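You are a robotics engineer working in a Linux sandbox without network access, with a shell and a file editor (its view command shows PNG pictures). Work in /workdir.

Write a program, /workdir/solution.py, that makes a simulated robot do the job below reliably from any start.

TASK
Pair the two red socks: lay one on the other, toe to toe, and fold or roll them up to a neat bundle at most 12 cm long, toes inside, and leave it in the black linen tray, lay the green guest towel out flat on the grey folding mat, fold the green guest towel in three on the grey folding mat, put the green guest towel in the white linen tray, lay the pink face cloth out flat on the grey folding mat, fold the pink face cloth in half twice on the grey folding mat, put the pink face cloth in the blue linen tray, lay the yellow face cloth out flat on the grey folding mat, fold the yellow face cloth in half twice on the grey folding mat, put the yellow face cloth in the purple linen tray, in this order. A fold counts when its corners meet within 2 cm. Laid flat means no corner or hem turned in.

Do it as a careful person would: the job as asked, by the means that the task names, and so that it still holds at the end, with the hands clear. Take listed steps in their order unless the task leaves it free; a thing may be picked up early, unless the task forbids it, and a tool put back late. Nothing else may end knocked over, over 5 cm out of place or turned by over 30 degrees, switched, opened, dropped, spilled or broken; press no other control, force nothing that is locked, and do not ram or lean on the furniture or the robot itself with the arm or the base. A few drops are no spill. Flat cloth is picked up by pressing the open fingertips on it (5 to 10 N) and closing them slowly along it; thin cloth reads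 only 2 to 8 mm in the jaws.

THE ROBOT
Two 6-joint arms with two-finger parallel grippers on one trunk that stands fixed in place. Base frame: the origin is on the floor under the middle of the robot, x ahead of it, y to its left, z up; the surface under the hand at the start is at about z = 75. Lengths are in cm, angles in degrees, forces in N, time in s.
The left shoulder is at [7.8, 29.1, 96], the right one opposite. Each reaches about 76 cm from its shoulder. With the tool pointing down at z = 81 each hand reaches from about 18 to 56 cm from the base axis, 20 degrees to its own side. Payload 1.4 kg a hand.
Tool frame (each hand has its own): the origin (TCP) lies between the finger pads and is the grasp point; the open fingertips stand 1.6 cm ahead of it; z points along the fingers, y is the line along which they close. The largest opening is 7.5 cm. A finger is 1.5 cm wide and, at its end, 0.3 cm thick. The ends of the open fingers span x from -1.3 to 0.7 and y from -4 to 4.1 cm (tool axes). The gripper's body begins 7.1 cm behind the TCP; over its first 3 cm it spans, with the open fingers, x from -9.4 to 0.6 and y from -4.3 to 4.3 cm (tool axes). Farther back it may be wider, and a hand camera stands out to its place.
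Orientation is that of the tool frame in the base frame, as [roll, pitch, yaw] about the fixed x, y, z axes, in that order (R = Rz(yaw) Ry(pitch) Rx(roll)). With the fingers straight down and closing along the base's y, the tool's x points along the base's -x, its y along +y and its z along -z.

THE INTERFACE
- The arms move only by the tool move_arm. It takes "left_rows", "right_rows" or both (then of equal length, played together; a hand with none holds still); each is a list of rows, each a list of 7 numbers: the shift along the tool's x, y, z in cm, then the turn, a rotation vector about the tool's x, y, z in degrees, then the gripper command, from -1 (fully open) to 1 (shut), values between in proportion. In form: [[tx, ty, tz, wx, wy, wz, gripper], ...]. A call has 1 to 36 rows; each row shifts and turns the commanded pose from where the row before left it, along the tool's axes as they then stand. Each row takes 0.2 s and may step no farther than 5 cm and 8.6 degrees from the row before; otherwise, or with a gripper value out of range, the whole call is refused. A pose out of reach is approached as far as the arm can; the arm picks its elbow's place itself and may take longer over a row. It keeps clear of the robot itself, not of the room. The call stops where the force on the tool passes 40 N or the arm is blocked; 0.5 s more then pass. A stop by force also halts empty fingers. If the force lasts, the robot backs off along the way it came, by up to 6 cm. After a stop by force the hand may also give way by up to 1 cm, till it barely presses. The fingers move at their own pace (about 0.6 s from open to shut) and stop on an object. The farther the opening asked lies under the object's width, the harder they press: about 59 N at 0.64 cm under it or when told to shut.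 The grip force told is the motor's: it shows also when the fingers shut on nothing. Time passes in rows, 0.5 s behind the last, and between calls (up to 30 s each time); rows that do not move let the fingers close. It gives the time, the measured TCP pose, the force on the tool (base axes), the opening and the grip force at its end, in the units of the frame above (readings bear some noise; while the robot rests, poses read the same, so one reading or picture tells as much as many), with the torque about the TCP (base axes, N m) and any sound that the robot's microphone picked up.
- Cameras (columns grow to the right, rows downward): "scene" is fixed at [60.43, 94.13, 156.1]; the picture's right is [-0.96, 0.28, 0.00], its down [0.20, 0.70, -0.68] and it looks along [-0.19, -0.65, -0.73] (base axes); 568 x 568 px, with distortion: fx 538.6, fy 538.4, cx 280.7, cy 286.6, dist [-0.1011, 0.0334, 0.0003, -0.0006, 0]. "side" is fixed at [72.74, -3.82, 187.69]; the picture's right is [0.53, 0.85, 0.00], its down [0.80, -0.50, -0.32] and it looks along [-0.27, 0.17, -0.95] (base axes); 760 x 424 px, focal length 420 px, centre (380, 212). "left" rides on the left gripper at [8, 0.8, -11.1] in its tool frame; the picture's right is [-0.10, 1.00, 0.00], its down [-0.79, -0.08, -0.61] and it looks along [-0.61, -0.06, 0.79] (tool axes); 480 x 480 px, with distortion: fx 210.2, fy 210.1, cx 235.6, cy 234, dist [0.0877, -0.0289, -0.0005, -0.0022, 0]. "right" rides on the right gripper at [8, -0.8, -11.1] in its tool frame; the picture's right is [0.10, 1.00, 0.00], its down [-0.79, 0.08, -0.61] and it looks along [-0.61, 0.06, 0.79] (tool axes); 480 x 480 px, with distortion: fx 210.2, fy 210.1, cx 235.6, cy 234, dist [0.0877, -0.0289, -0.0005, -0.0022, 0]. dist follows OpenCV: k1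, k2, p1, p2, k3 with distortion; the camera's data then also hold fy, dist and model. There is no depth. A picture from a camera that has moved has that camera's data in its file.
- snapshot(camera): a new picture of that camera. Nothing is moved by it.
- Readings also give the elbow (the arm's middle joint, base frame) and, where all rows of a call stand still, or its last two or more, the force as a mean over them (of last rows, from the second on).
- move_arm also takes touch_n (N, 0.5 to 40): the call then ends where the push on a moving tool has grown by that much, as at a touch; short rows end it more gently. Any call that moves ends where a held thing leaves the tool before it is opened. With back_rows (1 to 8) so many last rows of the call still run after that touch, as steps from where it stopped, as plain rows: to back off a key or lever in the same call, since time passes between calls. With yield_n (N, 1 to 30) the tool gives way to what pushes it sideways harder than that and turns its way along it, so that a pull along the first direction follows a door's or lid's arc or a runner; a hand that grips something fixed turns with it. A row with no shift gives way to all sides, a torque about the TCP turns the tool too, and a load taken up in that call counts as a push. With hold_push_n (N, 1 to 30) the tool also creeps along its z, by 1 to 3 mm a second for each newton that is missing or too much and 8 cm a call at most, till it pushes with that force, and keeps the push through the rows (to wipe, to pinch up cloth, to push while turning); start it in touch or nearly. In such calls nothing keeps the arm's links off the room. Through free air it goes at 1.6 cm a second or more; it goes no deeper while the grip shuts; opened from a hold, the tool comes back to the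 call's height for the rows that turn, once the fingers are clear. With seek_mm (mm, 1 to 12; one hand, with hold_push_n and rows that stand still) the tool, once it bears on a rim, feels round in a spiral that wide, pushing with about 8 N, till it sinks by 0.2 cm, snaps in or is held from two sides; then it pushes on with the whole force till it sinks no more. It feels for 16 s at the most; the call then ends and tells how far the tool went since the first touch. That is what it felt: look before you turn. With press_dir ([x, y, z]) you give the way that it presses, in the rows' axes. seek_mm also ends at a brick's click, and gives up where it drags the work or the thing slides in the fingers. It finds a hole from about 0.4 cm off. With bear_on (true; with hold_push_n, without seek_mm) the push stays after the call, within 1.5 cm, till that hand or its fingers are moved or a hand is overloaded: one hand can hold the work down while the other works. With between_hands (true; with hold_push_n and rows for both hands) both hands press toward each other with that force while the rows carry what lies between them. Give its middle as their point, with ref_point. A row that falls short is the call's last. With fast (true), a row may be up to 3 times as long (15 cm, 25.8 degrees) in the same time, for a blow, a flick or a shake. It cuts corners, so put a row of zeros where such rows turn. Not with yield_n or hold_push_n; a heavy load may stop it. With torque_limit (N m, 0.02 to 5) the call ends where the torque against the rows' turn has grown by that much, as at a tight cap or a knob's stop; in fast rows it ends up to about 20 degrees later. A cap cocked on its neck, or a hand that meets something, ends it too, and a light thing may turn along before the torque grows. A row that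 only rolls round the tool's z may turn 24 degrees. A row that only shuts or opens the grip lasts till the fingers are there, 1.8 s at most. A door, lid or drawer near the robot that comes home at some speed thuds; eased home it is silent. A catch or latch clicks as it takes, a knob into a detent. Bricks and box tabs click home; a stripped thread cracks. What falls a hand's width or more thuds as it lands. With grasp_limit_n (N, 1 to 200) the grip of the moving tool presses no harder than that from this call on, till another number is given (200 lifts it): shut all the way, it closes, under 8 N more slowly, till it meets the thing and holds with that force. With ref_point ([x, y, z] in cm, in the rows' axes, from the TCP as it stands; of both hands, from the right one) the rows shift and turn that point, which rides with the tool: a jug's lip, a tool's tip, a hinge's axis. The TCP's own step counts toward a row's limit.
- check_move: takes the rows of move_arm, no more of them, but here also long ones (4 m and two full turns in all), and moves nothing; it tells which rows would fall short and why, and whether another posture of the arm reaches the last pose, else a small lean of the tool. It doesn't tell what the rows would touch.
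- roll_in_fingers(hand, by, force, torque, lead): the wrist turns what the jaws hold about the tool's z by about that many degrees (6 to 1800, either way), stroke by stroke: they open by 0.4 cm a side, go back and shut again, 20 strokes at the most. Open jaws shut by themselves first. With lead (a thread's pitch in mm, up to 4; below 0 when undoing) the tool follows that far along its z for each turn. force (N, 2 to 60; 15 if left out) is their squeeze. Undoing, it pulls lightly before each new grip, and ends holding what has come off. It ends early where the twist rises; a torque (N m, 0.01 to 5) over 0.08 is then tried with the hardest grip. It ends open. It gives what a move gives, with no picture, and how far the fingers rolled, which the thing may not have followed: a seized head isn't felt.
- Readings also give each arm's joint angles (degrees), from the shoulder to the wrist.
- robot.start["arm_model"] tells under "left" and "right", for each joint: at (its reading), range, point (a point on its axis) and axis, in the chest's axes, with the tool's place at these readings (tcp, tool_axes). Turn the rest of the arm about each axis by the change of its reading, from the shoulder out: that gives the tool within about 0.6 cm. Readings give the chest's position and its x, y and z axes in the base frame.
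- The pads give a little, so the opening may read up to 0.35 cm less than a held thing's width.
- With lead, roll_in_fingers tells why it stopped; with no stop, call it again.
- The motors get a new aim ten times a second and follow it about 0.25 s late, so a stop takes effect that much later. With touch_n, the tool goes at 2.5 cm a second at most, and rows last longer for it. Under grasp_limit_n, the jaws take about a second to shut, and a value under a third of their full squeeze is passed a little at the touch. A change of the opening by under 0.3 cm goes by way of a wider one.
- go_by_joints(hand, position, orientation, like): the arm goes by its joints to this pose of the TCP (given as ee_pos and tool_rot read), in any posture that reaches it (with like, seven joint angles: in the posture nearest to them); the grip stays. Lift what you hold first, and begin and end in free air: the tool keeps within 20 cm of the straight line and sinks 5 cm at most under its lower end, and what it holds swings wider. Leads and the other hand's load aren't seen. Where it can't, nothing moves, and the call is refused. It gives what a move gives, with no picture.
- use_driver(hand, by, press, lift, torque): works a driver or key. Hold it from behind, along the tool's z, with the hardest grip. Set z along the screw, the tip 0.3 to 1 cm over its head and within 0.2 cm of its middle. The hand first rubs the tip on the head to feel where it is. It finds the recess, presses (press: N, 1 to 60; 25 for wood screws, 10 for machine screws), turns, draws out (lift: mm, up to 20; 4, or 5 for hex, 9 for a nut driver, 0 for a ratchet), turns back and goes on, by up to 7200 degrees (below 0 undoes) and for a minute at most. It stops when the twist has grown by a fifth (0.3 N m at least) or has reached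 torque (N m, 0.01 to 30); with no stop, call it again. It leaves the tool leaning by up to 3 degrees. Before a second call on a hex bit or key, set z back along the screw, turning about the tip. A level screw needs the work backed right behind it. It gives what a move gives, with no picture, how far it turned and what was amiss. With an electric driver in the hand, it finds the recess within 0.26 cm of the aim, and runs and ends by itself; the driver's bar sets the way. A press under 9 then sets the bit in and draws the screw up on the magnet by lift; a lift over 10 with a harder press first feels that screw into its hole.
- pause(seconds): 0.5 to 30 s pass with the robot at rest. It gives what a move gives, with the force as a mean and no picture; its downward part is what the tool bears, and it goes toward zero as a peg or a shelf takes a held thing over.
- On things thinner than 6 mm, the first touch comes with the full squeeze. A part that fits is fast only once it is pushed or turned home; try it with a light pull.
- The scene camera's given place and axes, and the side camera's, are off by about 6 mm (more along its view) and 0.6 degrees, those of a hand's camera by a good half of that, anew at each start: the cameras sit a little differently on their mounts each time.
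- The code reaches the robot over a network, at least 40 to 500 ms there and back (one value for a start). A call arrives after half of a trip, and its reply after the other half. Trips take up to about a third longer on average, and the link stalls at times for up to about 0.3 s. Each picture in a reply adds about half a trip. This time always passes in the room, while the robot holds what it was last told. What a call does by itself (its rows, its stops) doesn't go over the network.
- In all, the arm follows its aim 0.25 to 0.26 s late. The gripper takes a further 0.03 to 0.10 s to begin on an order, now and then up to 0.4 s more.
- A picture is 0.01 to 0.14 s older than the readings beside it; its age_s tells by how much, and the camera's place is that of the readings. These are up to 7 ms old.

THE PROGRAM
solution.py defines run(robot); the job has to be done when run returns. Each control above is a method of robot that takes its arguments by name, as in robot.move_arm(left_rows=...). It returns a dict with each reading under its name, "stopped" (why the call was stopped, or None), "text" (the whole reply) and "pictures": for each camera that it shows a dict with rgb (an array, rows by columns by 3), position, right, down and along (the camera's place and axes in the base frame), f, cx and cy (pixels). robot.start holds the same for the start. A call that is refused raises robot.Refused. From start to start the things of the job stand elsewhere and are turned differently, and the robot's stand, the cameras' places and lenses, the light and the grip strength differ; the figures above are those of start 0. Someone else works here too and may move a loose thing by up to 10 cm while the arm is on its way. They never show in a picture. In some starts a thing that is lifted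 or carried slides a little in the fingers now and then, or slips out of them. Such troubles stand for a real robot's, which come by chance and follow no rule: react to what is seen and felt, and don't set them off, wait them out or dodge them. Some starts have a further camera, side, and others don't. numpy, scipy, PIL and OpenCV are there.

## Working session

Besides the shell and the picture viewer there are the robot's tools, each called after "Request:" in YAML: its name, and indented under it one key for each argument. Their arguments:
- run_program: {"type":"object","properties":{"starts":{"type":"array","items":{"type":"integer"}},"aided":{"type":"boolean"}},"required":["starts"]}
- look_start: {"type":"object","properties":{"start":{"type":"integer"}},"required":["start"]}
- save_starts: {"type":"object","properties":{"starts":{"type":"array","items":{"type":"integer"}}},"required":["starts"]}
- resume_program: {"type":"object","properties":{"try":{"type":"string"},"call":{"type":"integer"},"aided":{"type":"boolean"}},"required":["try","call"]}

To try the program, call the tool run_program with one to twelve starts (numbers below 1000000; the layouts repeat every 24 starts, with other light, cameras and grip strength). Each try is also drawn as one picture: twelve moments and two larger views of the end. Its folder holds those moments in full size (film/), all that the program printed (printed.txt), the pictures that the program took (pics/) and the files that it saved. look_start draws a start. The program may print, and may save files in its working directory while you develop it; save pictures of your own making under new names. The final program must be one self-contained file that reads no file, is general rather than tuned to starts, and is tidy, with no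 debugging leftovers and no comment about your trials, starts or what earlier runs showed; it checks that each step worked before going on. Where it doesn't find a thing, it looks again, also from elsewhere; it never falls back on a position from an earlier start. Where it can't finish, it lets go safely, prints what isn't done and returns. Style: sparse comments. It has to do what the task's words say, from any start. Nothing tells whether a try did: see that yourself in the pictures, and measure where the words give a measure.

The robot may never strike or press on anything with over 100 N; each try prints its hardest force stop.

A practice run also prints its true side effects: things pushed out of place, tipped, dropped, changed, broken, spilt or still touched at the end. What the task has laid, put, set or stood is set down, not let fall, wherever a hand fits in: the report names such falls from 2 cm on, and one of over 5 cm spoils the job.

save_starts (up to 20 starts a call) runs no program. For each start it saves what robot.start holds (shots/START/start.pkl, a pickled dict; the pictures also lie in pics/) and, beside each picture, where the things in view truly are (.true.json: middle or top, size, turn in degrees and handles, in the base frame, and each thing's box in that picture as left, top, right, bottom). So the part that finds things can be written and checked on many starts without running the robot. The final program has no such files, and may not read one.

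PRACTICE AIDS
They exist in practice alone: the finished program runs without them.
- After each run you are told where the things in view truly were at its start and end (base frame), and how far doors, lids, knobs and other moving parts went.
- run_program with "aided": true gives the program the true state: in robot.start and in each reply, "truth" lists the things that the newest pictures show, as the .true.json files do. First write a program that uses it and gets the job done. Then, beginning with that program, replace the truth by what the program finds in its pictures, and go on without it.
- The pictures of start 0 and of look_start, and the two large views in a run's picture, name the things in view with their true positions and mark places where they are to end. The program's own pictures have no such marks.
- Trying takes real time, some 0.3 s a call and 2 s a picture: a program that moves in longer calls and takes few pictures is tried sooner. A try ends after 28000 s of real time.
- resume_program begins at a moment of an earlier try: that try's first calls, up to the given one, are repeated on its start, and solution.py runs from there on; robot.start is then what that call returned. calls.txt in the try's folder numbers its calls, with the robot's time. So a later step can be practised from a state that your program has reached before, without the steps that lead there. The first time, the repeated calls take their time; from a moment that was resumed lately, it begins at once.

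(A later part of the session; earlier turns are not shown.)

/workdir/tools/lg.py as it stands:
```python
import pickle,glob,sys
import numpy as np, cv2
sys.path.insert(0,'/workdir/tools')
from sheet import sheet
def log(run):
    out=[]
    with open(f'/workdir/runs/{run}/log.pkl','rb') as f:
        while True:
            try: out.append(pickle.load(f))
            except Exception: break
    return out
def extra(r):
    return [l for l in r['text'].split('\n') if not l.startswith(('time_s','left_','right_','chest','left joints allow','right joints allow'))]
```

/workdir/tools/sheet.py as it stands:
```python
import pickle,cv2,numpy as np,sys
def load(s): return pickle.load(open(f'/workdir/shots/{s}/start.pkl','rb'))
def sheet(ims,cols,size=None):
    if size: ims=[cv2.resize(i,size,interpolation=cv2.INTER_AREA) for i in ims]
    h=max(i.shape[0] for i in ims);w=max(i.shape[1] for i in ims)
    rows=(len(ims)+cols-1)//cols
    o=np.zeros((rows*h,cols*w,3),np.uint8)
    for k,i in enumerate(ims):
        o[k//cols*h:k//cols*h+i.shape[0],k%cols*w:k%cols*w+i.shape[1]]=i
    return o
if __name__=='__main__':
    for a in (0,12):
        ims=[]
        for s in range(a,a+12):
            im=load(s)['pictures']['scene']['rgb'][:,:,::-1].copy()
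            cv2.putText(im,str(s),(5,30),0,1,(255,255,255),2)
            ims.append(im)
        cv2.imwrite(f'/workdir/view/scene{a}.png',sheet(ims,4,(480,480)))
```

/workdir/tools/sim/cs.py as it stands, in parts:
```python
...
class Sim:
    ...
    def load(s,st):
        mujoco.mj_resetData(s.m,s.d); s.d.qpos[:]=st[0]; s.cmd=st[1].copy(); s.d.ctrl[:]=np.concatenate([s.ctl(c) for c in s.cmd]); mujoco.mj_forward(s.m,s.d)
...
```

```bash
cd /workdir; cat src/e_see.py src/g_cloth.py
```

```text
# ---------------------------------------------------------------- shapes

CLOTH_Z = 75.7
STEP = 0.25  # spacing of an outline's points


def cross(a, b):
    return a[..., 0] * b[..., 1] - a[..., 1] * b[..., 0]


def line_through(pts):
    mid = pts.mean(0)
    along = np.linalg.svd(pts - mid, full_matrices=False)[2][0]
    return mid, along * (1 if along @ (pts[-1] - pts[0]) >= 0 else -1)


def meeting(a, b):
    return a[0] + a[1] * cross(b[0] - a[0], b[1]) / (cross(a[1], b[1]) + 1e-9)


def likeness(ch, colour):
    """1 at the colour, -1 at any other; cloth says nothing about the mat or tray under it."""
    own = TINT_TABLE[TINT_NAMES.index("grey" if colour in GREYS else colour)]
    ways = [own - t for t in TINT_TABLE if (t != own).any()]
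    like = np.clip(np.min([1 + (ch[..., :2] - own) @ w * (2 / (w @ w)) for w in ways], 0), -1, 1)
    if colour in GREYS:
        like = np.minimum(like, np.interp(ch[..., 2], *GREYS[colour]))
    if colour in CLOTH_COLOURS:
        return like
    return like * ~np.isin(nearest_tint(ch)[0], [TINT_NAMES.index(name) for name in CLOTH_COLOURS])


class Patch:
    """A square of the table from above: over 0 where it has the colour, under 0 where not, 0 where unseen."""

    def __init__(self, views, colour, centre, half, z=CLOTH_Z, cell=0.2):
        self.origin, self.cell, self.views, self.colour, self.z = centre - half, cell, views, colour, z
        grid = raised(self.origin + cell * np.indices((round(2 * half / cell) + 1,) * 2).transpose(1, 2, 0), z)
        total, shade, weight = np.zeros((3,) + grid.shape[:2])
        for view in views:
            uv = view.project(grid)
            ch = sample(view.ch, uv)
            w = (sample(view.free, uv) > 0.99) * (view.K[0, 0] * (view.pos[2] - z) / ((grid - view.pos) ** 2).sum(-1)) ** 6
            total, shade, weight = total + w * likeness(ch, colour), shade + w * ch[..., 2], weight + w
        self.seen = weight > 0
        self.value, self.shade = ((a / np.maximum(weight, 1e-12)).astype(np.float32) for a in (total, shade))

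    def at(self, pts, layer=None):
        return sample(self.value if layer is None else layer, ((pts - self.origin) / self.cell)[..., ::-1])

    def outlines(self, least=12.0):
        """The pieces of that colour, largest first."""
        disc = cv2.getStructuringElement(cv2.MORPH_ELLIPSE, (3, 3))
        mask = cv2.morphologyEx((cv2.GaussianBlur(self.value, (0, 0), 0.6) > 0.02).astype(np.uint8), cv2.MORPH_OPEN, disc)
        labels, count = ndimage.label(mask)
        sizes = np.bincount(labels.ravel())[1:] * self.cell ** 2
        return [Outline(self, ndimage.binary_fill_holes(labels == k + 1)) for k in np.argsort(-sizes) if sizes[k] > least]

    def fit_rectangle(self, size, yaws, middle=0.15):
        """Score up to 1, centre and yaw of the rectangle whose border parts the colour best from the rest."""
        n, best = math.ceil((math.hypot(*size) / 2 + 2) / self.cell), (-2.0,)
        grid = self.cell * (np.indices((2 * n + 1,) * 2).transpose(1, 2, 0) - n)
        for yaw in yaws:
            out = (np.abs(grid @ rot([0, 0, yaw])[:2, :2]) - np.divide(size, 2)).max(-1)
            kernel = np.interp(out, (-2.5, -1.5, -0.2, 0.2, 1.2, 2.0), (middle, 1, 1, -1, -1, 0)).astype(np.float32)
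            score = cv2.filter2D(self.value, -1, kernel / np.abs(kernel).sum(), borderType=cv2.BORDER_CONSTANT)
            place = self.origin + self.cell * np.array(np.unravel_index(score.argmax(), score.shape))
            best = max(best, (float(score.max()), place, yaw), key=lambda b: b[0])
        return best

    def shift_to(self, close, point, radius=4.5, reach=3.0):
        """How far what lies around `point` has moved in a closer look, and how much is then left unexplained."""
        around = np.mgrid[-radius:radius + 0.1:0.3, -radius:radius + 0.1:0.3].reshape(2, -1).T
        around = around[np.linalg.norm(around, axis=1) < radius] + point
        shifts = np.mgrid[-reach:reach + 0.01:0.15, -reach:reach + 0.01:0.15].reshape(2, -1).T
        now, before = np.clip(2 * close.at(around), -1, 1), np.clip(2 * self.at(around - shifts[:, None]), -1, 1)
        off = (np.abs(now) * (now - before) ** 2).sum(1) / (4 * np.abs(now).sum() + 1e-6)
        k = (off + 0.006 * (shifts ** 2).sum(1)).argmin()
        return shifts[k], off[k]


class Corner:
    """A point where an outline turns sharply outward."""

    def __init__(self, outline, i):
        P = np.roll(outline.pts, -i, 0)
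        lines = [line_through(side) for side in (P[-3:-13:-1], P[3:13])]
        apex = meeting(*lines)
        self.point = P[0] + (apex - P[0]) * min(1.0, 0.3 / (norm(apex - P[0]) + 1e-6))
        self.out = heading(lines[1][1]) + (heading(lines[0][1]) - heading(lines[1][1])) % 360 / 2 + 180
        self.angle = (heading(P[-6] - P[0]) - heading(P[6] - P[0])) % 360
        self.run = min(STEP * int(np.argmax(np.r_[np.abs(cross(way[3:60] - mid, along)) > 0.5, True]))
                       for way, (mid, along) in zip((P[::-1], P), lines))
        near = outline.cells[np.linalg.norm(outline.cells - self.point, axis=1) < 3.5]
        near = near[outline.distance(near) > 0.4]
        self.ripple = float(outline.patch.at(near, outline.patch.shade).std()) if len(near) > 6 else 0.3

    def chance(self, expected):
        """Of being one of the cloth's own corners: those are sharp, smooth, straight-sided and where they were left."""
        off = min((norm(self.point - p) for p in expected), default=99.0)
        odds = (3.06 * math.exp(-(off / 3) ** 2) - 1.75 * np.clip(self.angle - 92, 0, 70) / 20
                - 0.87 * math.log(self.ripple + 0.02) + 1.06 * math.log(self.run + 1) - 1.7)
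        return 1 / (1 + math.exp(-odds))


class Outline:
    """The border of a piece, counter-clockwise."""

    def __init__(self, patch, mask):
        self.patch, self.cells = patch, patch.origin + patch.cell * np.argwhere(mask)
        self.area, self.centre = len(self.cells) * patch.cell ** 2, self.cells.mean(0)
        hidden = np.pad(~patch.seen, 1, constant_values=True)
        self.hidden = patch.origin + patch.cell * np.argwhere(mask & ndimage.binary_dilation(hidden, iterations=2)[1:-1, 1:-1])
        ring = max(cv2.findContours(mask.astype(np.uint8), cv2.RETR_EXTERNAL, cv2.CHAIN_APPROX_NONE)[0], key=len)
        ring = ndimage.gaussian_filter1d(patch.origin + patch.cell * ring[:, 0, ::-1], 1.0, axis=0, mode="wrap")
        ring = ring[::1 if cross(ring, np.roll(ring, -1, 0)).sum() > 0 else -1]
        ring = np.r_[ring, ring[:1]]
        run = np.r_[0, np.cumsum(np.linalg.norm(np.diff(ring, axis=0), axis=1))]
        marks = np.linspace(0, run[-1], max(48, round(run[-1] / STEP)), endpoint=False)
        self.pts = np.stack([np.interp(marks, run, ring[:, k]) for k in range(2)], 1)

    def corners(self):
        P, turn = self.pts, 0
        for k in (4, 9):
            a, b = P - np.roll(P, k, 0), np.roll(P, -k, 0) - P
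            turn = turn + np.degrees(np.arctan2(cross(a, b), (a * b).sum(1))) / 2
        peaks = np.flatnonzero((turn == ndimage.maximum_filter1d(turn, 13, mode="wrap")) & (turn > 30))
        return [Corner(self, i) for i in peaks]

    def distance(self, pts):
        return np.linalg.norm(np.asarray(pts)[..., None, :] - self.pts, axis=-1).min(-1)

    def length(self):
        return max(cv2.minAreaRect(self.pts.astype(np.float32))[1])

    def quad(self):
        """The four straight sides that fit best, as corners counter-clockwise."""
        (x, y), size, yaw = cv2.minAreaRect(self.pts.astype(np.float32))
        corners = rectangle(vec(x, y), yaw, size)
        for reach in (2.0, 0.7):
            lines = []
            for a, b in zip(corners, np.roll(corners, -1, 0)):
                along, rel = unit(b - a), self.pts - a
                t = rel @ along / (norm(b - a) + 1e-6)
                near = (t > 0.08) & (t < 0.92) & (np.abs(cross(along, rel)) < reach)
                line = line_through(self.pts[near][np.argsort(t[near])]) if near.sum() > 0.4 * norm(b - a) / STEP > 2 else None
                lines.append(line or (a, along))
            corners = np.array([meeting(lines[k - 1], lines[k]) for k in range(4)])
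        return corners

    def misfit(self, corners):
        """How far the outline strays from a polygon."""
        return float(self.distance(np.linspace(corners, np.roll(corners, -1, 0), 25, endpoint=False)).max())


def sides(corners):
    return np.linalg.norm(np.roll(corners, -1, 0) - corners, axis=1)


def outward(corners):
    """The outward normal of each side."""
    return (np.roll(corners, -1, 0) - corners)[:, ::-1] * [1, -1] / sides(corners)[:, None]


def side_facing(corners, way):
    return int((outward(corners) @ way).argmax())


def off_square(corners, size):
    """How far a quad's sides and diagonals are from those of a rectangle of that size."""
    lengths = min(np.abs(np.roll(sides(corners), k) - np.tile(size, 2)).max() for k in (0, 1))
    return max(lengths, abs(norm(corners[0] - corners[2]) - norm(corners[1] - corners[3])) / 2)


class Sock:
    """A flat sock: the middles of toe, bend and cuff, and the ways that foot and leg point."""

    def __init__(self, outline):
        self.outline, P, cells = outline, outline.pts, outline.cells
        span = np.linalg.norm(P[:, None] - P, axis=-1)
        i, j = np.unravel_index(span.argmax(), span.shape)
        chord, mid = unit(P[j] - P[i]), (P[i] + P[j]) / 2

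        def beyond(point, way):
            t = (cells - point) @ way
            return cells[t > min(2.8, np.quantile(t, 0.8))]

        limbs = [beyond(mid, s * chord) for s in (1, -1)]
        for _ in range(2):
            lines = [line_through(limb) for limb in limbs]
            lines = [(m, way * np.sign(way @ (m - mid))) for m, way in lines]
            self.bend = meeting(*lines) if abs(cross(lines[0][1], lines[1][1])) > 0.25 else outline.centre
            limbs = [beyond(self.bend, way) for _, way in lines]
        ends = []
        for limb, (m, way) in zip(limbs, lines):
            t = (limb - m) @ way
            last = limb[t > t.max() - 3].mean(0)
            ends.append(((t > t.max() - 1.3).sum(), last + way * (t.max() - (last - m) @ way), way))
        (_, self.toe, self.foot), (_, self.cuff, self.leg) = sorted(ends, key=lambda e: e[0])
        self.length = norm(self.toe - self.bend) + norm(self.cuff - self.bend)


class Tray:
    def __init__(self, colour, size):
        self.colour, self.size, self.centre, self.yaw = colour, size, None, 0.0

    def locate(self, views, centre, half):
        """Score, centre and yaw; only the tray's footprint has its colour at the heights of both rim and table."""
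        rim, foot = (Patch(views, self.colour, centre, half, z, 0.5 if half > 40 else 0.25) for z in (RIM_Z, TABLE_Z + 0.3))
        rim.value = np.minimum(rim.value, foot.value)
        rim.value[:max(0, round((PLATE[0] - rim.origin[0]) / rim.cell))] = 0
        yaw = rim.fit_rectangle(self.size, range(-90, 90, 6) if self.size[0] != self.size[1] else range(-45, 45, 6))[2]
        return rim.fit_rectangle(self.size, yaw + np.arange(-4, 5.0))

    def update(self, views, least=0.3):
        """Looks for the tray around its last place; False if it isn't seen there."""
        score, *place = self.locate(views, self.centre, max(self.size) / 2 + 13)
        if score > least:
            self.centre, self.yaw = place
        return score > least

    def corners(self, grow=0.0):
        return rectangle(self.centre, self.yaw, np.add(self.size, 2 * grow))

    def beyond(self, pts):
        """How far points lie outside the rim; below 0 inside."""
        return (np.abs((pts - self.centre) @ rot([0, 0, self.yaw])[:2, :2]) - np.divide(self.size, 2)).max(-1)
# ---------------------------------------------------------------- laying out

CORNER_BITE = 3.0  # from a corner's tip to the inner finger


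class Linen:
    def __init__(self, colour, kind, size, tray):
        self.colour, self.name, self.size, self.tray = colour, f"{colour} {kind}", size, tray
        self.diagonal = math.hypot(*size)


class Spreader(Hands):
    """Opens crumpled cloth and lays it flat on the mat."""

    def corner_spot(self, corner, give, **more):
        bite = CORNER_BITE + 0.8 * self.misses(corner.point)
        if any(norm(corner.point - p) < 4 for p in self.stacked) and not self.misses(corner.point):
            # with the outer finger clear of the mat only the top layer is swept up
            more.update(layers=2, dip=-3.0, push=3.0)
        return Spot(corner.point - bite * toward(corner.out), corner.out, give, bite + 0.6, **more)

    def pair_spots(self, left, right):
        """Spots for two corners, with the turn that brings each to point outward when the cloth is laid."""
        spots, turn = {}, wrap(self.world.x[2] + 90 - heading(left.point - right.point))
        for h, c in zip(HANDS, (left, right)):
            out = wrap(SIDE[h] * (c.out + turn) - 90) + 90
            twist = SIDE[h] * ((125 if out > 60 else -55) - out)
            spots[h] = self.corner_spot(c, 40, ends=self.on_mat(0, 12 * SIDE[h]), turn=turn + twist)
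        return spots

    def any_hold(self, outline, bound_for=None):
        """Grips for one hand wherever the piece can be reached."""
        inner = outline.cells[::max(1, len(outline.cells) // 40)]
        spots = [Spot(p, heading(p - outline.centre), 90, 4.5, 2, 0.0) for p in inner[outline.distance(inner) > 1.0]]
        hands = [h for h in HANDS if bound_for is None or norm(bound_for - arm_base(h)) < 62] or HANDS
        plans = [(*self.plan_pinch({h: s}), s.point) for s in spots for h in hands]
        cost, grips, _ = min(plans, key=lambda p: p[0] + 3 * self.misses(p[2]) - norm(p[2] - outline.centre) / 10,
                             default=(BLOCKED, None, None))
        if cost >= BLOCKED:
            raise Failed(f"can't reach the {outline.patch.colour} cloth")
        return grips

    def next_hold(self, linen, outline, expected, spent, pairs):
        """The grips, for one hand or two, that promise to open the cloth most; `spent` places were just held together."""
        (long, short), options = linen.size, []
        rated = [(c, c.chance(expected) * 0.5 ** self.misses(c.point)) for c in outline.corners()]
        self.robot.oracle(linen, rated, expected)  #DEV
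        for i, (a, chance) in enumerate(rated):
            worth = 0.12 * chance + 0.001 * norm(a.point - outline.centre) * 0.5 ** self.misses(a.point)
            options += [(worth, {h: self.corner_spot(a, 60)}) for h in HANDS]
            for b, its_chance in rated[:i * pairs]:
                d = norm(a.point - b.point)
                on_edge = outline.distance(np.linspace(a.point, b.point, 12)).max() < 2.5
                worth = 0.3 if d > long + 1.5 else 1.0 if d > long - 4 and on_edge else 0.45 if d > short + 1.5 else 0.35
                if long > short + 5 and d < short + 1.5:
                    worth = 0.05 if on_edge and d > short - 4 else 0.2
                if all(any(norm(c.point - p) < 4 for p in spent) for c in (a, b)):
                    worth *= 0.3
                if d > 12:
                    options += [(worth * chance * its_chance, self.pair_spots(*pair)) for pair in ((a, b), (b, a))]
        best = (0.003, None)
        for worth, spots in sorted(options, key=lambda o: -o[0]):
            if worth <= best[0]:
                break
            cost, grips = self.plan_pinch(spots)
            if len(spots) == 2:
                cost += (wrap(heading(spots["left"].point - spots["right"].point) - 90) / 70) ** 2
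            if cost < BLOCKED:
                best = max(best, (worth / (1 + 0.08 * cost + (cost / 5) ** 4), grips), key=lambda o: o[0])
        return best[1] or self.any_hold(outline)

    def drape(self, grips, length, lanes=(0, -3, 3), ways=range(0, 360, 15)):
        """Lets cloth hang from one hand and lays it on the mat, trailing. Returns where its two ends should be."""
        (hand, grip), = grips.items()
        best = (1e9,)
        for way, share, x, y in itertools.product(ways, (1.0, 0.85, 0.7), lanes, (-8, -4, 0, 4, 8)):
            half = toward(way) * share * (length - 2) / 2
            ends = self.on_mat(x, y) + np.array([-half, half])
            own = np.linalg.norm(ends - arm_base(hand), axis=1)
            both = np.linalg.norm(ends[np.argsort(-ends[:, 1])] - [arm_base(h) for h in HANDS], axis=1)
            beyond = np.r_[self.overhang(ends) + 1, own - 55, 24 - own, both - 52, 23 - ends[:, 0], 2 * (5 - self.tray_room(ends))]
            cost = (np.maximum(beyond, 0).sum() + 14 * (1 - share) + 3 * toward(way)[0] ** 2 + abs(x - lanes[0]) / 3
                    + norm(ends[0] - grip.tip[:2]) / 40)
            best = min(best, (cost, way, ends), key=lambda o: o[0])
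        _, way, (tail, head) = best
        facing = heading(head - arm_base(hand)) + wrap(way + 90 - heading(head - arm_base(hand)), 180)
        top = at(tail - 2 * toward(way), MAT_Z + length - 1)
        up = spaced([grip.tip, grip.tip + 5 * UP, at(grip.tip + 0.2 * (top - grip.tip), MAT_Z + 18), top])
        down = spaced([top, at(head - 2 * toward(way), MAT_Z + 2.5), at(head, MAT_Z + 1.2)])
        twist = wrap(facing - heading(head - arm_base(hand))) - wrap(grip.yaw - heading(grip.tip[:2] - arm_base(hand)))
        frames = [tool_frame(heading(p[:2] - arm_base(hand)) + wrap(grip.yaw - heading(grip.tip[:2] - arm_base(hand))) + t * twist)
                  for p, t in zip(up, np.linspace(0, 1, len(up)))]
        self.carry({hand: list(zip(up + down, frames + [tool_frame(facing)] * len(down)))}, 4.5)
        self.let_go(grips)
        return [head + 2 * toward(way), tail]

    def berth(self, span, depth):
        """Where on the mat to set down the middle between two hands that hold the near edge."""
        room = max(0.0, (MAT_SIZE[1] - span) / 2 - 3.7)
        x, y = (5.6 if span > 30 else 5.0) - depth / 2, np.clip(-self.world.x[1], -room, room)
        while y > -room - 1.7 and self.tray_room(self.on_mat(x, y + span / 2)) < (5.3 if span > 30 else 14.5):
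            y -= 0.25
        return at(self.on_mat(x, y), MAT_Z + 0.9)

    def abreast(self, grips, middles, spans, shares=1):
        """Paths for two hands, by the points between them, their distance and the share of the turn made."""
        angle = heading(grips["left"].tip - grips["right"].tip)
        turn, (spans, shares) = wrap(self.world.x[2] + 90 - angle), (np.broadcast_to(a, len(middles)) for a in (spans, shares))
        return {h: [(m + at(toward(angle + t * turn), 0) * s * SIDE[h] / 2, grips[h].turned(t))
                    for m, s, t in zip(middles, spans, shares)] for h in HANDS}

    def hoist(self, grips, top, span):
        """Lifts cloth with both hands till it hangs across the robot's front."""
        start = (grips["left"].tip + grips["right"].tip) / 2
        up = spaced([start, start + 4 * UP, at(start + 0.3 * (top - start), MAT_Z + 16), top], 6)
        self.carry(self.abreast(grips, up, span, np.linspace(0, 1, len(up))), 4.0)

    def spread(self, grips, width, depth):
        """Lifts cloth by two corners, draws it taut and lays it down trailing. Returns where those corners lie."""
        span, behind = norm(grips["left"].tip - grips["right"].tip) - 1.0, at(toward(self.world.x[2]), 0)
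        top = self.berth(max(span, width - 4), depth) + behind * (depth + 0.5) + UP * (depth - 0.5)
        self.hoist(grips, top, span)
        if self.holding(HANDS):
            self.carry(self.abreast(grips, [top] * 3, np.linspace(span, math.hypot(width, depth) - 2, 4)[1:]), 1.0, touch_n=5.0)
            span = norm(self.tip("left") - self.tip("right")) - 0.8
        self.robot.say("taut", span, self.gap("left"), self.gap("right"))  #DEV
        span = min(span, MAT_SIZE[1] - 6.5)
        end = self.berth(max(span, width - 4), depth)
        self.carry(self.abreast(grips, [top] + spaced([top, end + 3 * behind + 1.5 * UP, end], 6), span))
        held = [self.tip(h)[:2] + toward(self.world.x[2] + 125 * SIDE[h]) * 2 for h in HANDS if self.holding([h])]
        self.let_go(HANDS, 2.4, {h: toward(self.world.x[2] + 145 * SIDE[h]) * self.robot.vary("comb", 2.6) for h in HANDS})
        return held

    def clear_mat(self):
        """Moves aside other linen that has strayed onto the mat. False if there is none."""
        for patch in self.other_cloth:
            for piece in patch.outlines(30):
                if (self.overhang(piece.cells) < 0.3).sum() * patch.cell ** 2 > 6:
                    piece = self.survey(patch.colour, piece.pts)[0]
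                    place = min((self.on_mat(*p) for p in ((0, -34), (27, -20), (27, 6))), key=lambda p: norm(p - piece.centre))
                    grips = self.any_hold(piece, place)
                    self.robot.say("clear", patch.colour, piece.centre, place)  #DEV
                    if self.pinch(piece, grips):
                        (h, grip), = grips.items()
                        way = spaced([grip.tip, grip.tip + 24 * UP, at(place, MAT_Z + 24), at(place, MAT_Z + 5)])
                        self.carry({h: [(p, grip.turned(0)) for p in way]})
                        self.let_go(grips)
                    return True
        return False

    def lies_flat(self, linen, outline, slack):
        quad = outline.quad()
        self.robot.note("flat", linen, outline)  #DEV
        return (outline.misfit(quad) < 0.98 + slack and off_square(quad, linen.size) < 1.5 + 2 * slack
                and self.overhang(quad).max() < 1.5)

    def lay_out(self, linen, afresh):
        """Brings the linen flat onto the mat, `afresh` even if it seems to lie so, and returns its outline."""
        expected, spent, two_handed, folded = self.stacked * afresh, [], 0, afresh
        around = self.world.mat(shrink=3) if afresh else None
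        for turn in range(50):
            outline = self.survey(linen.colour, around)[0]
            around = outline.pts
            if turn % 4 < 2 and self.overhang(outline.centre) < 0 and self.clear_mat():
                continue
            if not afresh and self.lies_flat(linen, outline, np.interp(turn, (6, 24), (0, 0.5))):
                return outline
            self.robot.fresh()  #DEV
            self.stacked = expected if afresh or folded and outline.area < 0.62 * np.prod(linen.size) else []
            grips = self.next_hold(linen, outline, expected, spent, two_handed < 4 + 4 * (outline.area > 0.88 * np.prod(linen.size)))
            self.robot.say("hold", *[x for h, g in grips.items() for x in (h, g.spot.point, g.out, g.spot.turn)])  #DEV
            if self.pinch(outline, grips):
                two_handed, afresh, around = (two_handed + 1) * (len(grips) == 2), False, self.world.mat(shrink=3)
                expected = self.spread(grips, *linen.size) if two_handed else self.drape(grips, linen.diagonal)
                spent = expected if two_handed else []
                if self.stacked and not two_handed:
                    expected = expected[:1]
        raise Failed(f"the {linen.name} won't lie flat")
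```

```bash
cd /workdir; cat src/i_socks.py src/j_job.py src/dev.py src/x_dev.py mk.sh mkx.sh src/x_t.py
```

```text
# ---------------------------------------------------------------- socks

SOCK_AREA, SOCK_LENGTH = 182.0, 31.0
SOCK_BITE = 2.0


def flat_sock(outline, most):
    """The piece as a sock, if it is as long as one and covers at most `most` times as much."""
    if not 0.75 < outline.area / SOCK_AREA < most or outline.length() < 0.8 * SOCK_LENGTH:
        return None
    sock = Sock(outline)
    return sock if abs(sock.length - SOCK_LENGTH) < 2.5 else None


class Valet(Folder):
    """Pairs the socks, too."""

    def end_spot(self, end, way, bite, lip, layers=1, dip=4.0, **more):
        bite += 0.6 * self.misses(end)
        return Spot(end - bite * way, heading(way), 25, bite + lip, layers, dip, **more), bite

    def plan_stack(self, top, low):
        """Cost and grips for laying one sock on the other by toe and cuff."""
        spots = []
        for end, way, goal, goal_way, bite, past in ((top.cuff, top.leg, low.cuff, low.leg, SOCK_BITE, 0.9),
                                                     (top.toe, top.foot, low.toe, low.foot, SOCK_BITE + 0.4, 1.5)):
            spot, bite = self.end_spot(end, way, bite, 1.2, turn=wrap(heading(goal_way) - heading(way)))
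            spot.ends = goal - (bite - past) * goal_way
            spots.append(spot)
        plans = []
        for hands in (HANDS, HANDS[::-1]):
            cost, grips = self.plan_pinch(dict(zip(hands, spots)))
            cost += self.route({h: [(at(g.ends, MAT_Z + 1.2), g.turned(1))] for h, g in grips.items()})[0]
            plans.append((cost + abs(spots[0].turn) / 20, grips, top, low))
        return cheapest(plans)

    def stack(self, socks):
        """Lifts one sock by its ends and trails it onto the other, heel first. False if that can't be done."""
        cost, grips, top, low = min((self.plan_stack(*pair) for pair in (socks, socks[::-1])),
                                    key=lambda plan: plan[0] + norm(plan[3].bend - self.on_mat(-6, 0)) / 3)
        self.robot.say("stack", cost, top.bend, low.bend)  #DEV
        if cost >= BLOCKED:
            return False
        if self.pinch(top.outline, grips):
            heel = at(low.bend - sum(g.ends for g in grips.values()) / 2, 0)
            sag, heel, paths = norm(heel), unit(heel), {}
            for h, g in grips.items():
                end = at(g.ends, MAT_Z + 1.2)
                stops = [g.tip, g.tip + heel * 2 + UP * (sag + 5), end + heel * (sag + 3) + UP * (sag + 4), end + heel * 1.5 + UP * 0.8]
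                paths[h] = [(p, g.turned(min(1, k / 5))) for k, p in enumerate(
                    [p for a, b in zip(stops, stops[1:]) for p in np.linspace(a, b, 4)[1:]] + [end])]
            self.carry(paths, 3.0)
            self.let_go(grips)
        return True

    def straighten(self, outline, lane):
        """Takes a sock, or a tangle of both, by one end and lays it across the mat, toe to the right."""
        P, plans = outline.pts, []
        for p in (P[i] for i in np.unravel_index(spatial.distance.cdist(P, P).argmax(), (len(P),) * 2)):
            way = unit(p - outline.cells[np.linalg.norm(outline.cells - p, axis=1) < 6].mean(0))
            spot = self.end_spot(p, way, 3.0, 1.0)[0]
            plans += [self.plan_pinch({h: spot}) for h in HANDS if self.misses(p) < 2]
        cost, grips = cheapest(plans + [(BLOCKED, None)])
        grips = grips if cost < BLOCKED else self.any_hold(outline)
        if self.pinch(outline, grips):
            self.drape(grips, SOCK_LENGTH, (lane,), (90, 270))

    def fold_socks(self, outline, plan, height):
        """One fold of the pair; the outline after it."""
        for _ in range(3):
            cost, grips = self.plan_over([plan(outline)])
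            done = cost < BLOCKED and self.turn_over(outline, grips, height, 0.75)
            before, outline = outline, self.survey("red", outline.pts, CLOTH_Z + 0.8)[0]
            self.robot.socks("fold", outline)  #DEV
            if done and outline.length() < 0.75 * before.length():
                return outline
            if abs(outline.length() - before.length()) > 2.5:
                break
        raise Upset("the socks won't fold")

    def bundle(self, pair):
        """Folds the feet onto the legs, then the heels over the toes. Returns the outline."""
        def feet(outline):
            sock = Sock(outline)
            spot, bite = self.end_spot(sock.toe, sock.foot, 3.6, 1.2, 2, self.robot.vary("toedip", 7.0, 13.0), least=0.4)
            inner = perp(sock.leg) * np.sign(cross(sock.leg, sock.foot))
            spot.ends = sock.bend + sock.leg * (norm(sock.toe - sock.bend) - bite - self.robot.vary("short", 2.3, 3.3)) + self.robot.vary("inner", 0.3, 1.0) * inner
            spot.turn = wrap(heading(sock.leg) - heading(-sock.foot))
            return spot

        def heels(outline):
            rel = outline.cells - outline.centre
            along = (rel @ pair.leg)[np.abs(cross(pair.leg, rel)) < 1]
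            spot, _ = self.end_spot(outline.centre + pair.leg * along.min(), -pair.leg, 3.0, 1.6, 4, self.robot.vary("heeldip", 12.0, 18.0), least=0.5)
            spot.ends = outline.centre + pair.leg * (along.max() - self.robot.vary("cover", 0.8, 2.0))
            return spot

        outline = self.fold_socks(self.fold_socks(pair.outline, feet, 1.5), heels, 2.6)
        if outline.length() > 11.8 + self.slack:
            raise Upset("the bundle is too long")
        return outline

    def stow_bundle(self, outline, along):
        """Grips the bundle across its whole width, so that it stays shut, and sets it down in the black tray."""
        tray = self.find_tray("black")
        for _ in range(3):
            spot = Spot(outline.centre - perp(along) * 3.75, heading(perp(along)), 15, 7.5, 1.3, 0.0, squeeze=self.robot.vary("squeeze", 4.0, 6.0))
            cost, grips = cheapest([(cost + max(0.0, norm(tray.centre - arm_base(h)) - 55), grips)
                                    for h in HANDS for cost, grips in [self.plan_pinch({h: spot})]])
            if self.pinch(outline, grips, hover=6):
                break
            outline = self.survey("red", outline.pts, CLOTH_Z + 1.0)[0]
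            if outline.length() > 11.8 + self.slack:
                raise Upset("the bundle has come open")
        else:
            raise Upset("can't get hold of the bundle")
        (h, grip), = grips.items()
        way = unit(tray.centre - arm_base(h))
        short = way * np.clip(norm(tray.centre - arm_base(h)) - 64, 0, 2.5)
        over = spaced([grip.tip, grip.tip + UP * 12, at(tray.centre - short, MAT_Z + 14)])
        turn = wrap(heading(way) - grip.yaw)
        self.carry({h: [(p, tool_frame(grip.yaw + turn * t)) for p, t in zip(over, np.linspace(0, 1, len(over)))]})
        self.moved_tray(h, tray)
        self.carry({h: [(at(tray.centre - short, MAT_Z + z), tool_frame(heading(way))) for z in (14, 8, 2)]})
        self.robot.say("in", self.tip(h), self.force(h), self.gap(h))  #DEV
        self.let_go(grips, 5.0, {h: -way * 2}, 7.0)
        outline = self.survey("red", tray.corners(), CLOTH_Z + 1.2)[0]
        self.robot.socks("stowed", outline)  #DEV
        if outline.length() > 14.5 + self.slack or tray.beyond(outline.pts).max() > 1.5 + self.slack:
            raise Upset("the bundle isn't neatly in its tray")

    def do_socks(self):
        around, self.slack, afresh = self.world.mat(shrink=2), self.robot.vary("sockslack", 0.0), False
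        for _ in range(16):
            pieces = self.survey("red", around)[:2]
            self.robot.socks("look", pieces[0])  #DEV
            socks = [None if afresh else flat_sock(piece, 1.2 if len(pieces) == 2 else 1.45) for piece in pieces]
            around, afresh = np.concatenate([self.world.mat(shrink=2)] + [piece.pts for piece in pieces]), False
            try:
                if len(pieces) == 1 and socks[0]:
                    return self.stow_bundle(self.bundle(socks[0]), socks[0].leg)
                if not (len(pieces) == 2 and all(socks) and self.stack(socks)):
                    k = socks.index(None) if None in socks else int(np.argmax([piece.centre[0] for piece in pieces]))
                    rest = pieces[k - 1].centre - self.on_mat(0, 0)
                    self.straighten(pieces[k], -3 if len(pieces) == 1 else -7 if rest[0] > 0 else 9)
                elif not self.missed:
                    around = min(pieces, key=lambda piece: norm(piece.centre - self.tip("left")[:2] / 2 - self.tip("right")[:2] / 2)).pts
            except Upset as upset:
                self.robot.say("UPSET", upset)  #DEV
                self.stand_down()
                self.slack, afresh, around = self.slack + 0.3, True, None
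        raise Failed("the red socks won't make a neat bundle")
# ---------------------------------------------------------------- the job

LINENS = (Linen("green", "guest towel", (39.3, 25.2), "white"), Linen("pink", "face cloth", (24.5, 24.5), "blue"),
          Linen("yellow", "face cloth", (24.5, 24.5), "purple"))


def run(robot):
    valet = Valet(robot)
    steps = [("pairing the red socks and leaving them in the black tray", valet.do_socks)]
    steps += [(f"folding the {linen.name} and putting it in the {linen.tray} tray", functools.partial(valet.do_linen, linen))
              for linen in LINENS]
    try:
        valet.get_bearings()
        while steps:
            steps[0][1]()
            steps.pop(0)
    except (Failed, Upset, robot.Refused) as trouble:
        print(f"Stopped: {trouble}. Not done: {'; '.join(name for name, _ in steps)}.")
    valet.stand_down()
import os, pickle, time, json, traceback
class TimeUp(BaseException): pass
TRAYNAME={'black':'linen sock','white':'linen towel','blue':'linen pink','purple':'linen yellow'}
def plain(v):
    if isinstance(v,np.ndarray): return np.round(v,2).tolist()
    if isinstance(v,(np.floating,float)): return round(float(v),3)
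    if isinstance(v,(np.integer,np.bool_)): return v.item()
    if isinstance(v,dict): return {k:plain(x) for k,x in v.items()}
    if isinstance(v,(list,tuple)): return [plain(x) for x in v]
    return v
def fold_error(stage,C,quad):
    """oracle: how far corners that should meet are apart"""
    C=C[:,:2]; D=np.linalg.norm(C[:,None]-C,axis=-1)
    if stage=='half': return min(max(D[0,1],D[2,3]),max(D[1,2],D[0,3]))
    if stage=='quarter': return D.max()
    if stage=='third': return np.linalg.norm(quad[:,None]-C,axis=-1).min(1).max()
    pairs=[(0,1),(2,3)] if D[0,1]+D[2,3]<D[1,2]+D[0,3] and abs(D[0,1]-25)<4 else [(1,2),(3,0)]
    d=np.sort(np.linalg.norm(C[:,None]-quad,axis=-1).min(1)); return max(d[1],abs(d[2]-13),abs(d[3]-13))
class Tap:
    """dev only: records every call"""
    def __init__(self, robot, cap=1e9):
        self.r=robot; self.start=robot.start; self.Refused=robot.Refused; self.t0=time.time(); self.time=robot.start.get('time_s',0); self.cap=cap
        self.f=open('log.pkl','wb'); self.out=open('say.txt','w'); self.n=0; self.P={}; self.V={}; self.plan={}
        self.no=int(os.getcwd().split('start')[-1].split('_')[0]); self.T={}; self.take(robot.start); self.k=0; self.rng=np.random.default_rng(self.no+int(self.t0)%1000*1000)
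        self.use_oracle=False
    def take(self,r):
        k=0
        for t in r.get('truth',[]):
            n=t['name']
            if n=='red sock': n+=str(k); k+=1
            self.T[n]=t
    def __getattr__(self, name):
        def call(**kw):
            if time.time()-self.t0>self.cap: raise TimeUp()
            r=getattr(self.r,name)(**kw); self.n+=1
            self.take(r)
            if 'time_s' in r: self.time=r['time_s']
            pickle.dump((name,kw,{k:v for k,v in r.items() if k!='pictures'},time.time()-self.t0),self.f); self.f.flush()
            if name=='move_arm':
                w=[l for l in r['text'].split('\n') if not l.startswith(('time_s','left_','right_','chest','left joints allow','right joints allow','stops so far')) and 'changed by as much' not in l]
                if w: self.say('   !',' | '.join(w).replace(', approached as far as the arm can','')[:200])
            return r
        return call
    def say(self,*a):
        f=lambda x:np.round(x,2 if np.size(x)==1 else 1).tolist() if isinstance(x,(np.ndarray,float,np.floating)) else x
        print('[#%d %.0f/%.0f]'%(self.n,self.time,time.time()-self.t0),*[str(f(x)).replace(', ',',') for x in a],file=self.out,flush=True)
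    def off(self):
        return at(self.rig.world.x[:2]-np.array(self.T['grey folding mat']['top'][:2]),0)
    def true(self,name,key='own_corners'):
        return np.array(self.T[name][key])+self.off() if name in self.T and 'grey folding mat' in self.T else None
    def tray_error(self,tray):
        t=self.true(TRAYNAME[tray.colour],'top')
        return None if t is None else tray.centre-t[:2]
    def keep(self,tag,views,found=(),**more):
        self.k+=1; os.makedirs('v',exist_ok=True)
        vs=[]
        for view in views:
            d={k:v for k,v in view.__dict__.items() if k not in('ch','free')}; d['free']=np.packbits(view.free>0.5); d['cast']=self.rig.world.cast.get(view.name); vs.append(d)
        pickle.dump(dict(views=vs,mat=self.rig.world.x[:3].copy(),T=dict(self.T),n=self.n,pts=[o.pts for o in found],z=found[0].patch.z if found else 75.7,**more),open('v/%03d_%s.pkl'%(self.k,tag),'wb'))
    def extra_look(self,hands,cam=None):
        if self.P.get('extra'):
            for h in ([cam] if cam else hands): self.keep('extra',[self.rig.look(h,own=False)])
    def vary(self,name,*options,names=None):
        if name in self.P: return self.P[name]
        if name not in self.V:
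            i=self.rng.integers(len(options)); self.V[name]=(i,names[i] if names else options[i])
        return options[self.V[name][0]]
    def fresh(self,*names):
        self.V={k:v for k,v in self.V.items() if names and k not in names}
    def result(self,**kw):
        kw.update(k=self.k,no=self.no,n=self.n,t=self.time,V={k:v[1] for k,v in self.V.items()})
        print(json.dumps(plain(kw)),file=open('res.jsonl','a'))
    def oracle(self,linen,rated,known):
        C=self.true(linen.name)
        if C is None: return self.say('   cand',[round(p,2) for c,p in rated if p>0.15])
        pickle.dump((self.k,linen.colour,known),open('known.pkl','ab'))
        d=[np.linalg.norm(C[:,:2]-c.point,axis=1).min() for c,_ in rated]
        self.say('   cand',[(round(p,2),round(float(x),1)) for (c,p),x in zip(rated,d) if p>0.15 or x<2])
    def pinched(self,grips):
        f=self.rig; self.say('shut',*[x for h in grips for x in (f.tip(h),f.force(h),f.gap(h),f.now[h+'_gripper_force'])])
        for h,g in grips.items():
            self.result(what='pinch',hand=h,gap=f.gap(h),tip=g.tip,point=g.spot.point,out=g.out,opening=g.spot.opening,dip=g.spot.dip,layers=g.spot.layers,force=f.force(h),height=g.spot.height,over=g.spot.over,lean=math.degrees(math.acos(min(1,-g.axes[2,2]))))
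    def planned(self,stage,linen,outline,cost,grips,way):
        self.say('PLAN',stage,cost,list(grips or ()),way,{k:v[1] for k,v in self.V.items()})
        self.plan=dict(colour=linen.colour,q0=outline.quad(),C0=self.true(linen.name),way=way,cost=cost,k0=self.k,grips={h:(g.spot.point,g.spot.ends,g.out) for h,g in (grips or {}).items()})
    def note(self,stage,linen,outline,verdict=None,**more):
        q=outline.quad(); C=self.true(linen.name); err=None; t=self.T.get(linen.name,{})
        if C is not None and stage not in('flat','again'):
            err=fold_error({'stowed':'third' if linen.colour=='green' else 'quarter'}.get(stage,stage.split('_')[-1]),C,q)
        self.say('NOTE',stage,verdict,sides(q),'misfit',outline.misfit(q),'off',off_square(q,more.get('size',linen.size)),'err',err,t.get('lies_open'),t.get('top_z'),C)
        tray=self.rig.trays[linen.tray]
        self.result(what=stage,name=linen.name,C=C,quad=q,misfit=outline.misfit(q),err=err,verdict=verdict,open=t.get('lies_open'),top=t.get('top_z'),
                    tray=(tray.centre,tray.yaw),F=self.true(linen.name,'corners'),**(self.plan if stage!='flat' else {}),**more)
        if self.use_oracle and err is not None: return err<self.use_oracle+1.8*(linen.colour=='green') or stage=='stowed'
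        return verdict
    def own(self,colour):
        return self.true({'green':'green guest towel','pink':'pink face cloth','yellow':'yellow face cloth'}.get(colour,'x'))
    def drifted(self,outline,grips,shifts):
        C,C0=self.own(outline.patch.colour),self.plan.get('C0')
        if C is None or C0 is None: return
        for h,g in grips.items():
            i=np.linalg.norm(C0[:,:2]-g.spot.mark,axis=1).argmin(); d=(C-C0)[i,:2]-g.spot.haul
            self.say('drift true',h,d,'seen',shifts.get(h)); self.result(what='drift',true=d,seen=shifts.get(h),haul=g.spot.haul,way=self.plan['way'],hand=h,outline=C0[i,:2]-g.spot.mark)
    def ended(self,outline,grips):
        self.result(what='ended',C=self.own(outline.patch.colour),tips={h:self.rig.tip(h) for h in grips},gaps={h:self.rig.gap(h) for h in grips},colour=outline.patch.colour)
    def corner_looks(self,outline,ways):
        if not self.P.get('corners'): return
        q=outline.quad()
        for way in ways:
            k=corner_facing(q,way); v=self.rig.view_over(rectangle(q[k]+3*unit(q.mean(0)-q[k]),0,(3,3)),(90,93,87))
            self.keep('corner',[v],[outline],quad=q,corner=k)
    def track(self,tag,h):
        C=self.own(self.plan.get('colour'))
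        if C is None: return
        self.say('TRACK',tag,'spread %.1f'%np.linalg.norm(C[:,None]-C,axis=-1).max(),C-self.rig.tip(h) if tag!='stowed' else C-at(C.mean(0),75.4))
        self.result(what='track',tag=tag,C=C,tip=self.rig.tip(h),colour=self.plan['colour'])
    def socks(self,stage,outline):
        T=None
        if 'red sock1' in self.T: T=np.array([np.r_[self.true('red sock%d'%k),[self.true('red sock%d'%k,'neck')]] for k in (0,1)])
        self.say('SOCKS',stage,outline.area,outline.length(),None if T is None else np.linalg.norm(T[0]-T[1],axis=1))
        self.result(what='sock'+stage,T=T,area=outline.area,length=outline.length(),centre=outline.centre,F=[self.true('red sock%d'%k,'corners') for k in (0,1)] if T is not None else None)
def run(robot):
    tap=Tap(robot,CAP); f=Valet(tap); tap.rig=f; tap.use_oracle=ORACLE; tap.P.update(FIXED)
    try:
        f.get_bearings()
        tap.say('trays',*[x for t in f.found_trays() for x in (t.colour,t.centre,tap.tray_error(t))])
        for name,job in [('socks',f.do_socks)]+[(L.name,functools.partial(f.do_linen,L)) for L in (LINENS[1:]+LINENS[:1] if tap.no in LATE else LINENS)]:
            try: tap.say('JOB',name); job(); tap.say('DONE',name)
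            except Exception: tap.say('FAILED',traceback.format_exc()[-600:]); f.stand_down()
        f.stand_down(); tap.say('END')
    except (Exception,TimeUp): tap.say('ABORT',traceback.format_exc()[-300:])
CAP=4000; ORACLE=2.4; FIXED=dict(extra=1,corners=1,sockslack=2.5); LATE=(1,97,99,104,115)
#!/bin/bash
/workdir/build.sh a_base b_view c_world d_rig e_see f_hands g_cloth h_fold i_socks j_job dev ${1:-x_dev}
#!/bin/bash
cd /workdir; python3 - <<'P'
import glob,zlib,base64,os
open('src/x_states.py','w').write('STATES=%r\n'%{int(os.path.basename(f)[:-4]):base64.b64encode(zlib.compress(open(f,'rb').read())).decode() for f in glob.glob('states/*.pkl')})
P
./build.sh a_base b_view c_world d_rig e_see f_hands g_cloth h_fold i_socks j_job dev x_states x_base ${1:-x_t}
OPT={28:dict(pdip=-3.0),}
def trial(f,tap):
    run=int(os.getcwd().split('/')[-1][:3]); tap.use_oracle=6; tap.P.update(corners=0,extra=0); tap.P.update(OPT[run]); f.L=LINENS[2]; P=tap.P; tap.cap=700
    size=np.divide(f.L.size,2); o=f.inspect(f.L,rectangle(vec(29,-12),0,(13,13)),size,4,'again'); tap.plan['colour']='yellow'
    q=o.quad(); c=q[corner_facing(q,toward(135))]; out=unit(c-q.mean(0))
    spot=Spot(c-out*3.6,heading(out),30,4.2,4,P['pdip']-3,push=3.0)
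    cost,grips=cheapest([f.plan_pinch({h:spot}) for h in HANDS])
    ok=f.pinch(o,grips); tap.track('shut',*grips)
    if ok: f.drape(grips,f.L.diagonal)
    f.lay_out(f.L,True)
```

```bash
cd /workdir; cat build.sh; cat /tmp/lg.py; ls runs | grep 030; python3 - <<'P'
import pickle,glob
f=sorted(glob.glob('runs/030_start96/v/*_red.pkl'))[-1]
d=pickle.load(open(f,'rb'))
for k,v in d['T'].items():
    if 'sock' in k: print(k,v)
P
grep -h "SOCKS\|^.*in \[" runs/030_start96/say.txt | head -20
```

```text
#!/bin/bash
cd /workdir/src; out=/workdir/solution.py; : > $out
for f in "$@"; do cat $f.py >> $out; printf '\n\n' >> $out; done
python3 -c "import ast;ast.parse(open('$out').read())"
import pickle,sys,numpy as np
np.set_printoptions(precision=1,suppress=True,linewidth=200)
f=open('/workdir/runs/%s/log.pkl'%sys.argv[1],'rb'); n=0; a,b=int(sys.argv[2]),int(sys.argv[3]); hs=sys.argv[4].split(',')
while n<b:
    name,kw,r,t=pickle.load(f); n+=1
    if n>=a and name=='move_arm':
        print(n,{k:len(v) for k,v in kw.items() if k.endswith('rows')},(r['stopped'] or '')[:40],*[x for h in hs for x in (h[0],np.array(r[h+'_ee_pos']),np.array(r[h+'_tool_rot']),'F',np.array(r[h+'_contact_force']),np.array(r[h+'_joint angles']))])
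030_start100
030_start101
030_start104
030_start108
030_start109
030_start113
030_start115
030_start118
030_start96
030_start97
030_start98
030_start99
linen sock {'name': 'linen sock', 'top': [71.2, 40.1, 75.4], 'size': [15.4, 15.4], 'yaw': 102.0}
red sock0 {'name': 'red sock', 'centre': [70.8, 39.8, 77.2], 'corners': [[63.1, 41.8, 77.7], [67.2, 35.5, 76.2], [78.2, 37.8, 76.5], [78.2, 43.3, 76.2]], 'top_z': 80.3, 'own_corners': [[74.5, 38.3, 75.6], [63.1, 41.8, 77.7], [78.2, 43.3, 76.2], [78.2, 37.8, 76.5]], 'lies_open': 0.52, 'neck': [66.8, 35.9, 75.9]}
red sock1 {'name': 'red sock', 'centre': [71.5, 39.8, 76.9], 'corners': [[63.8, 40.6, 76.9], [68.0, 35.9, 76.5], [78.3, 38.3, 75.9], [77.8, 43.8, 75.6]], 'top_z': 79.5, 'own_corners': [[75.6, 38.6, 75.7], [63.8, 40.6, 76.9], [77.8, 43.8, 75.6], [78.3, 38.3, 75.9]], 'lies_open': 0.46, 'neck': [68.5, 36.2, 75.9]}
[#4 7/13] SOCKS look 183.84 28.8 [19.5,18.8,17.0,16.9,18.6]
[#13 26/103] SOCKS look 198.72 29.36 [1.6,1.6,0.6,1.6,0.9]
[#22 44/217] SOCKS fold 118.28 17.13 [2.6,1.6,0.6,1.5,1.4]
[#31 60/362] SOCKS fold 77.52 10.07 [0.8,1.5,0.3,1.0,1.5]
[#41 81/554] in [70.2,40.0,77.4] [2.8,0.4,-0.9] 1.11
[#44 86/578] SOCKS stowed 97.2 14.46 [1.1,1.6,0.9,0.8,1.7]
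[#203 436/1614] in [0.4,-0.2,0.3] [-1.5,-0.9,0.6] 0.52
[#363 788/2543] in [0.2,-0.0,0.8] [-2.4,-0.9,1.9] 1.04
[#474 1020/3100] in [0.3,-0.0,0.5] [-2.2,0.3,1.6] 0.88
[#564 1182/3513] in [-0.2,-0.4,0.7] [0.1,-1.1,2.6] 0.86
```

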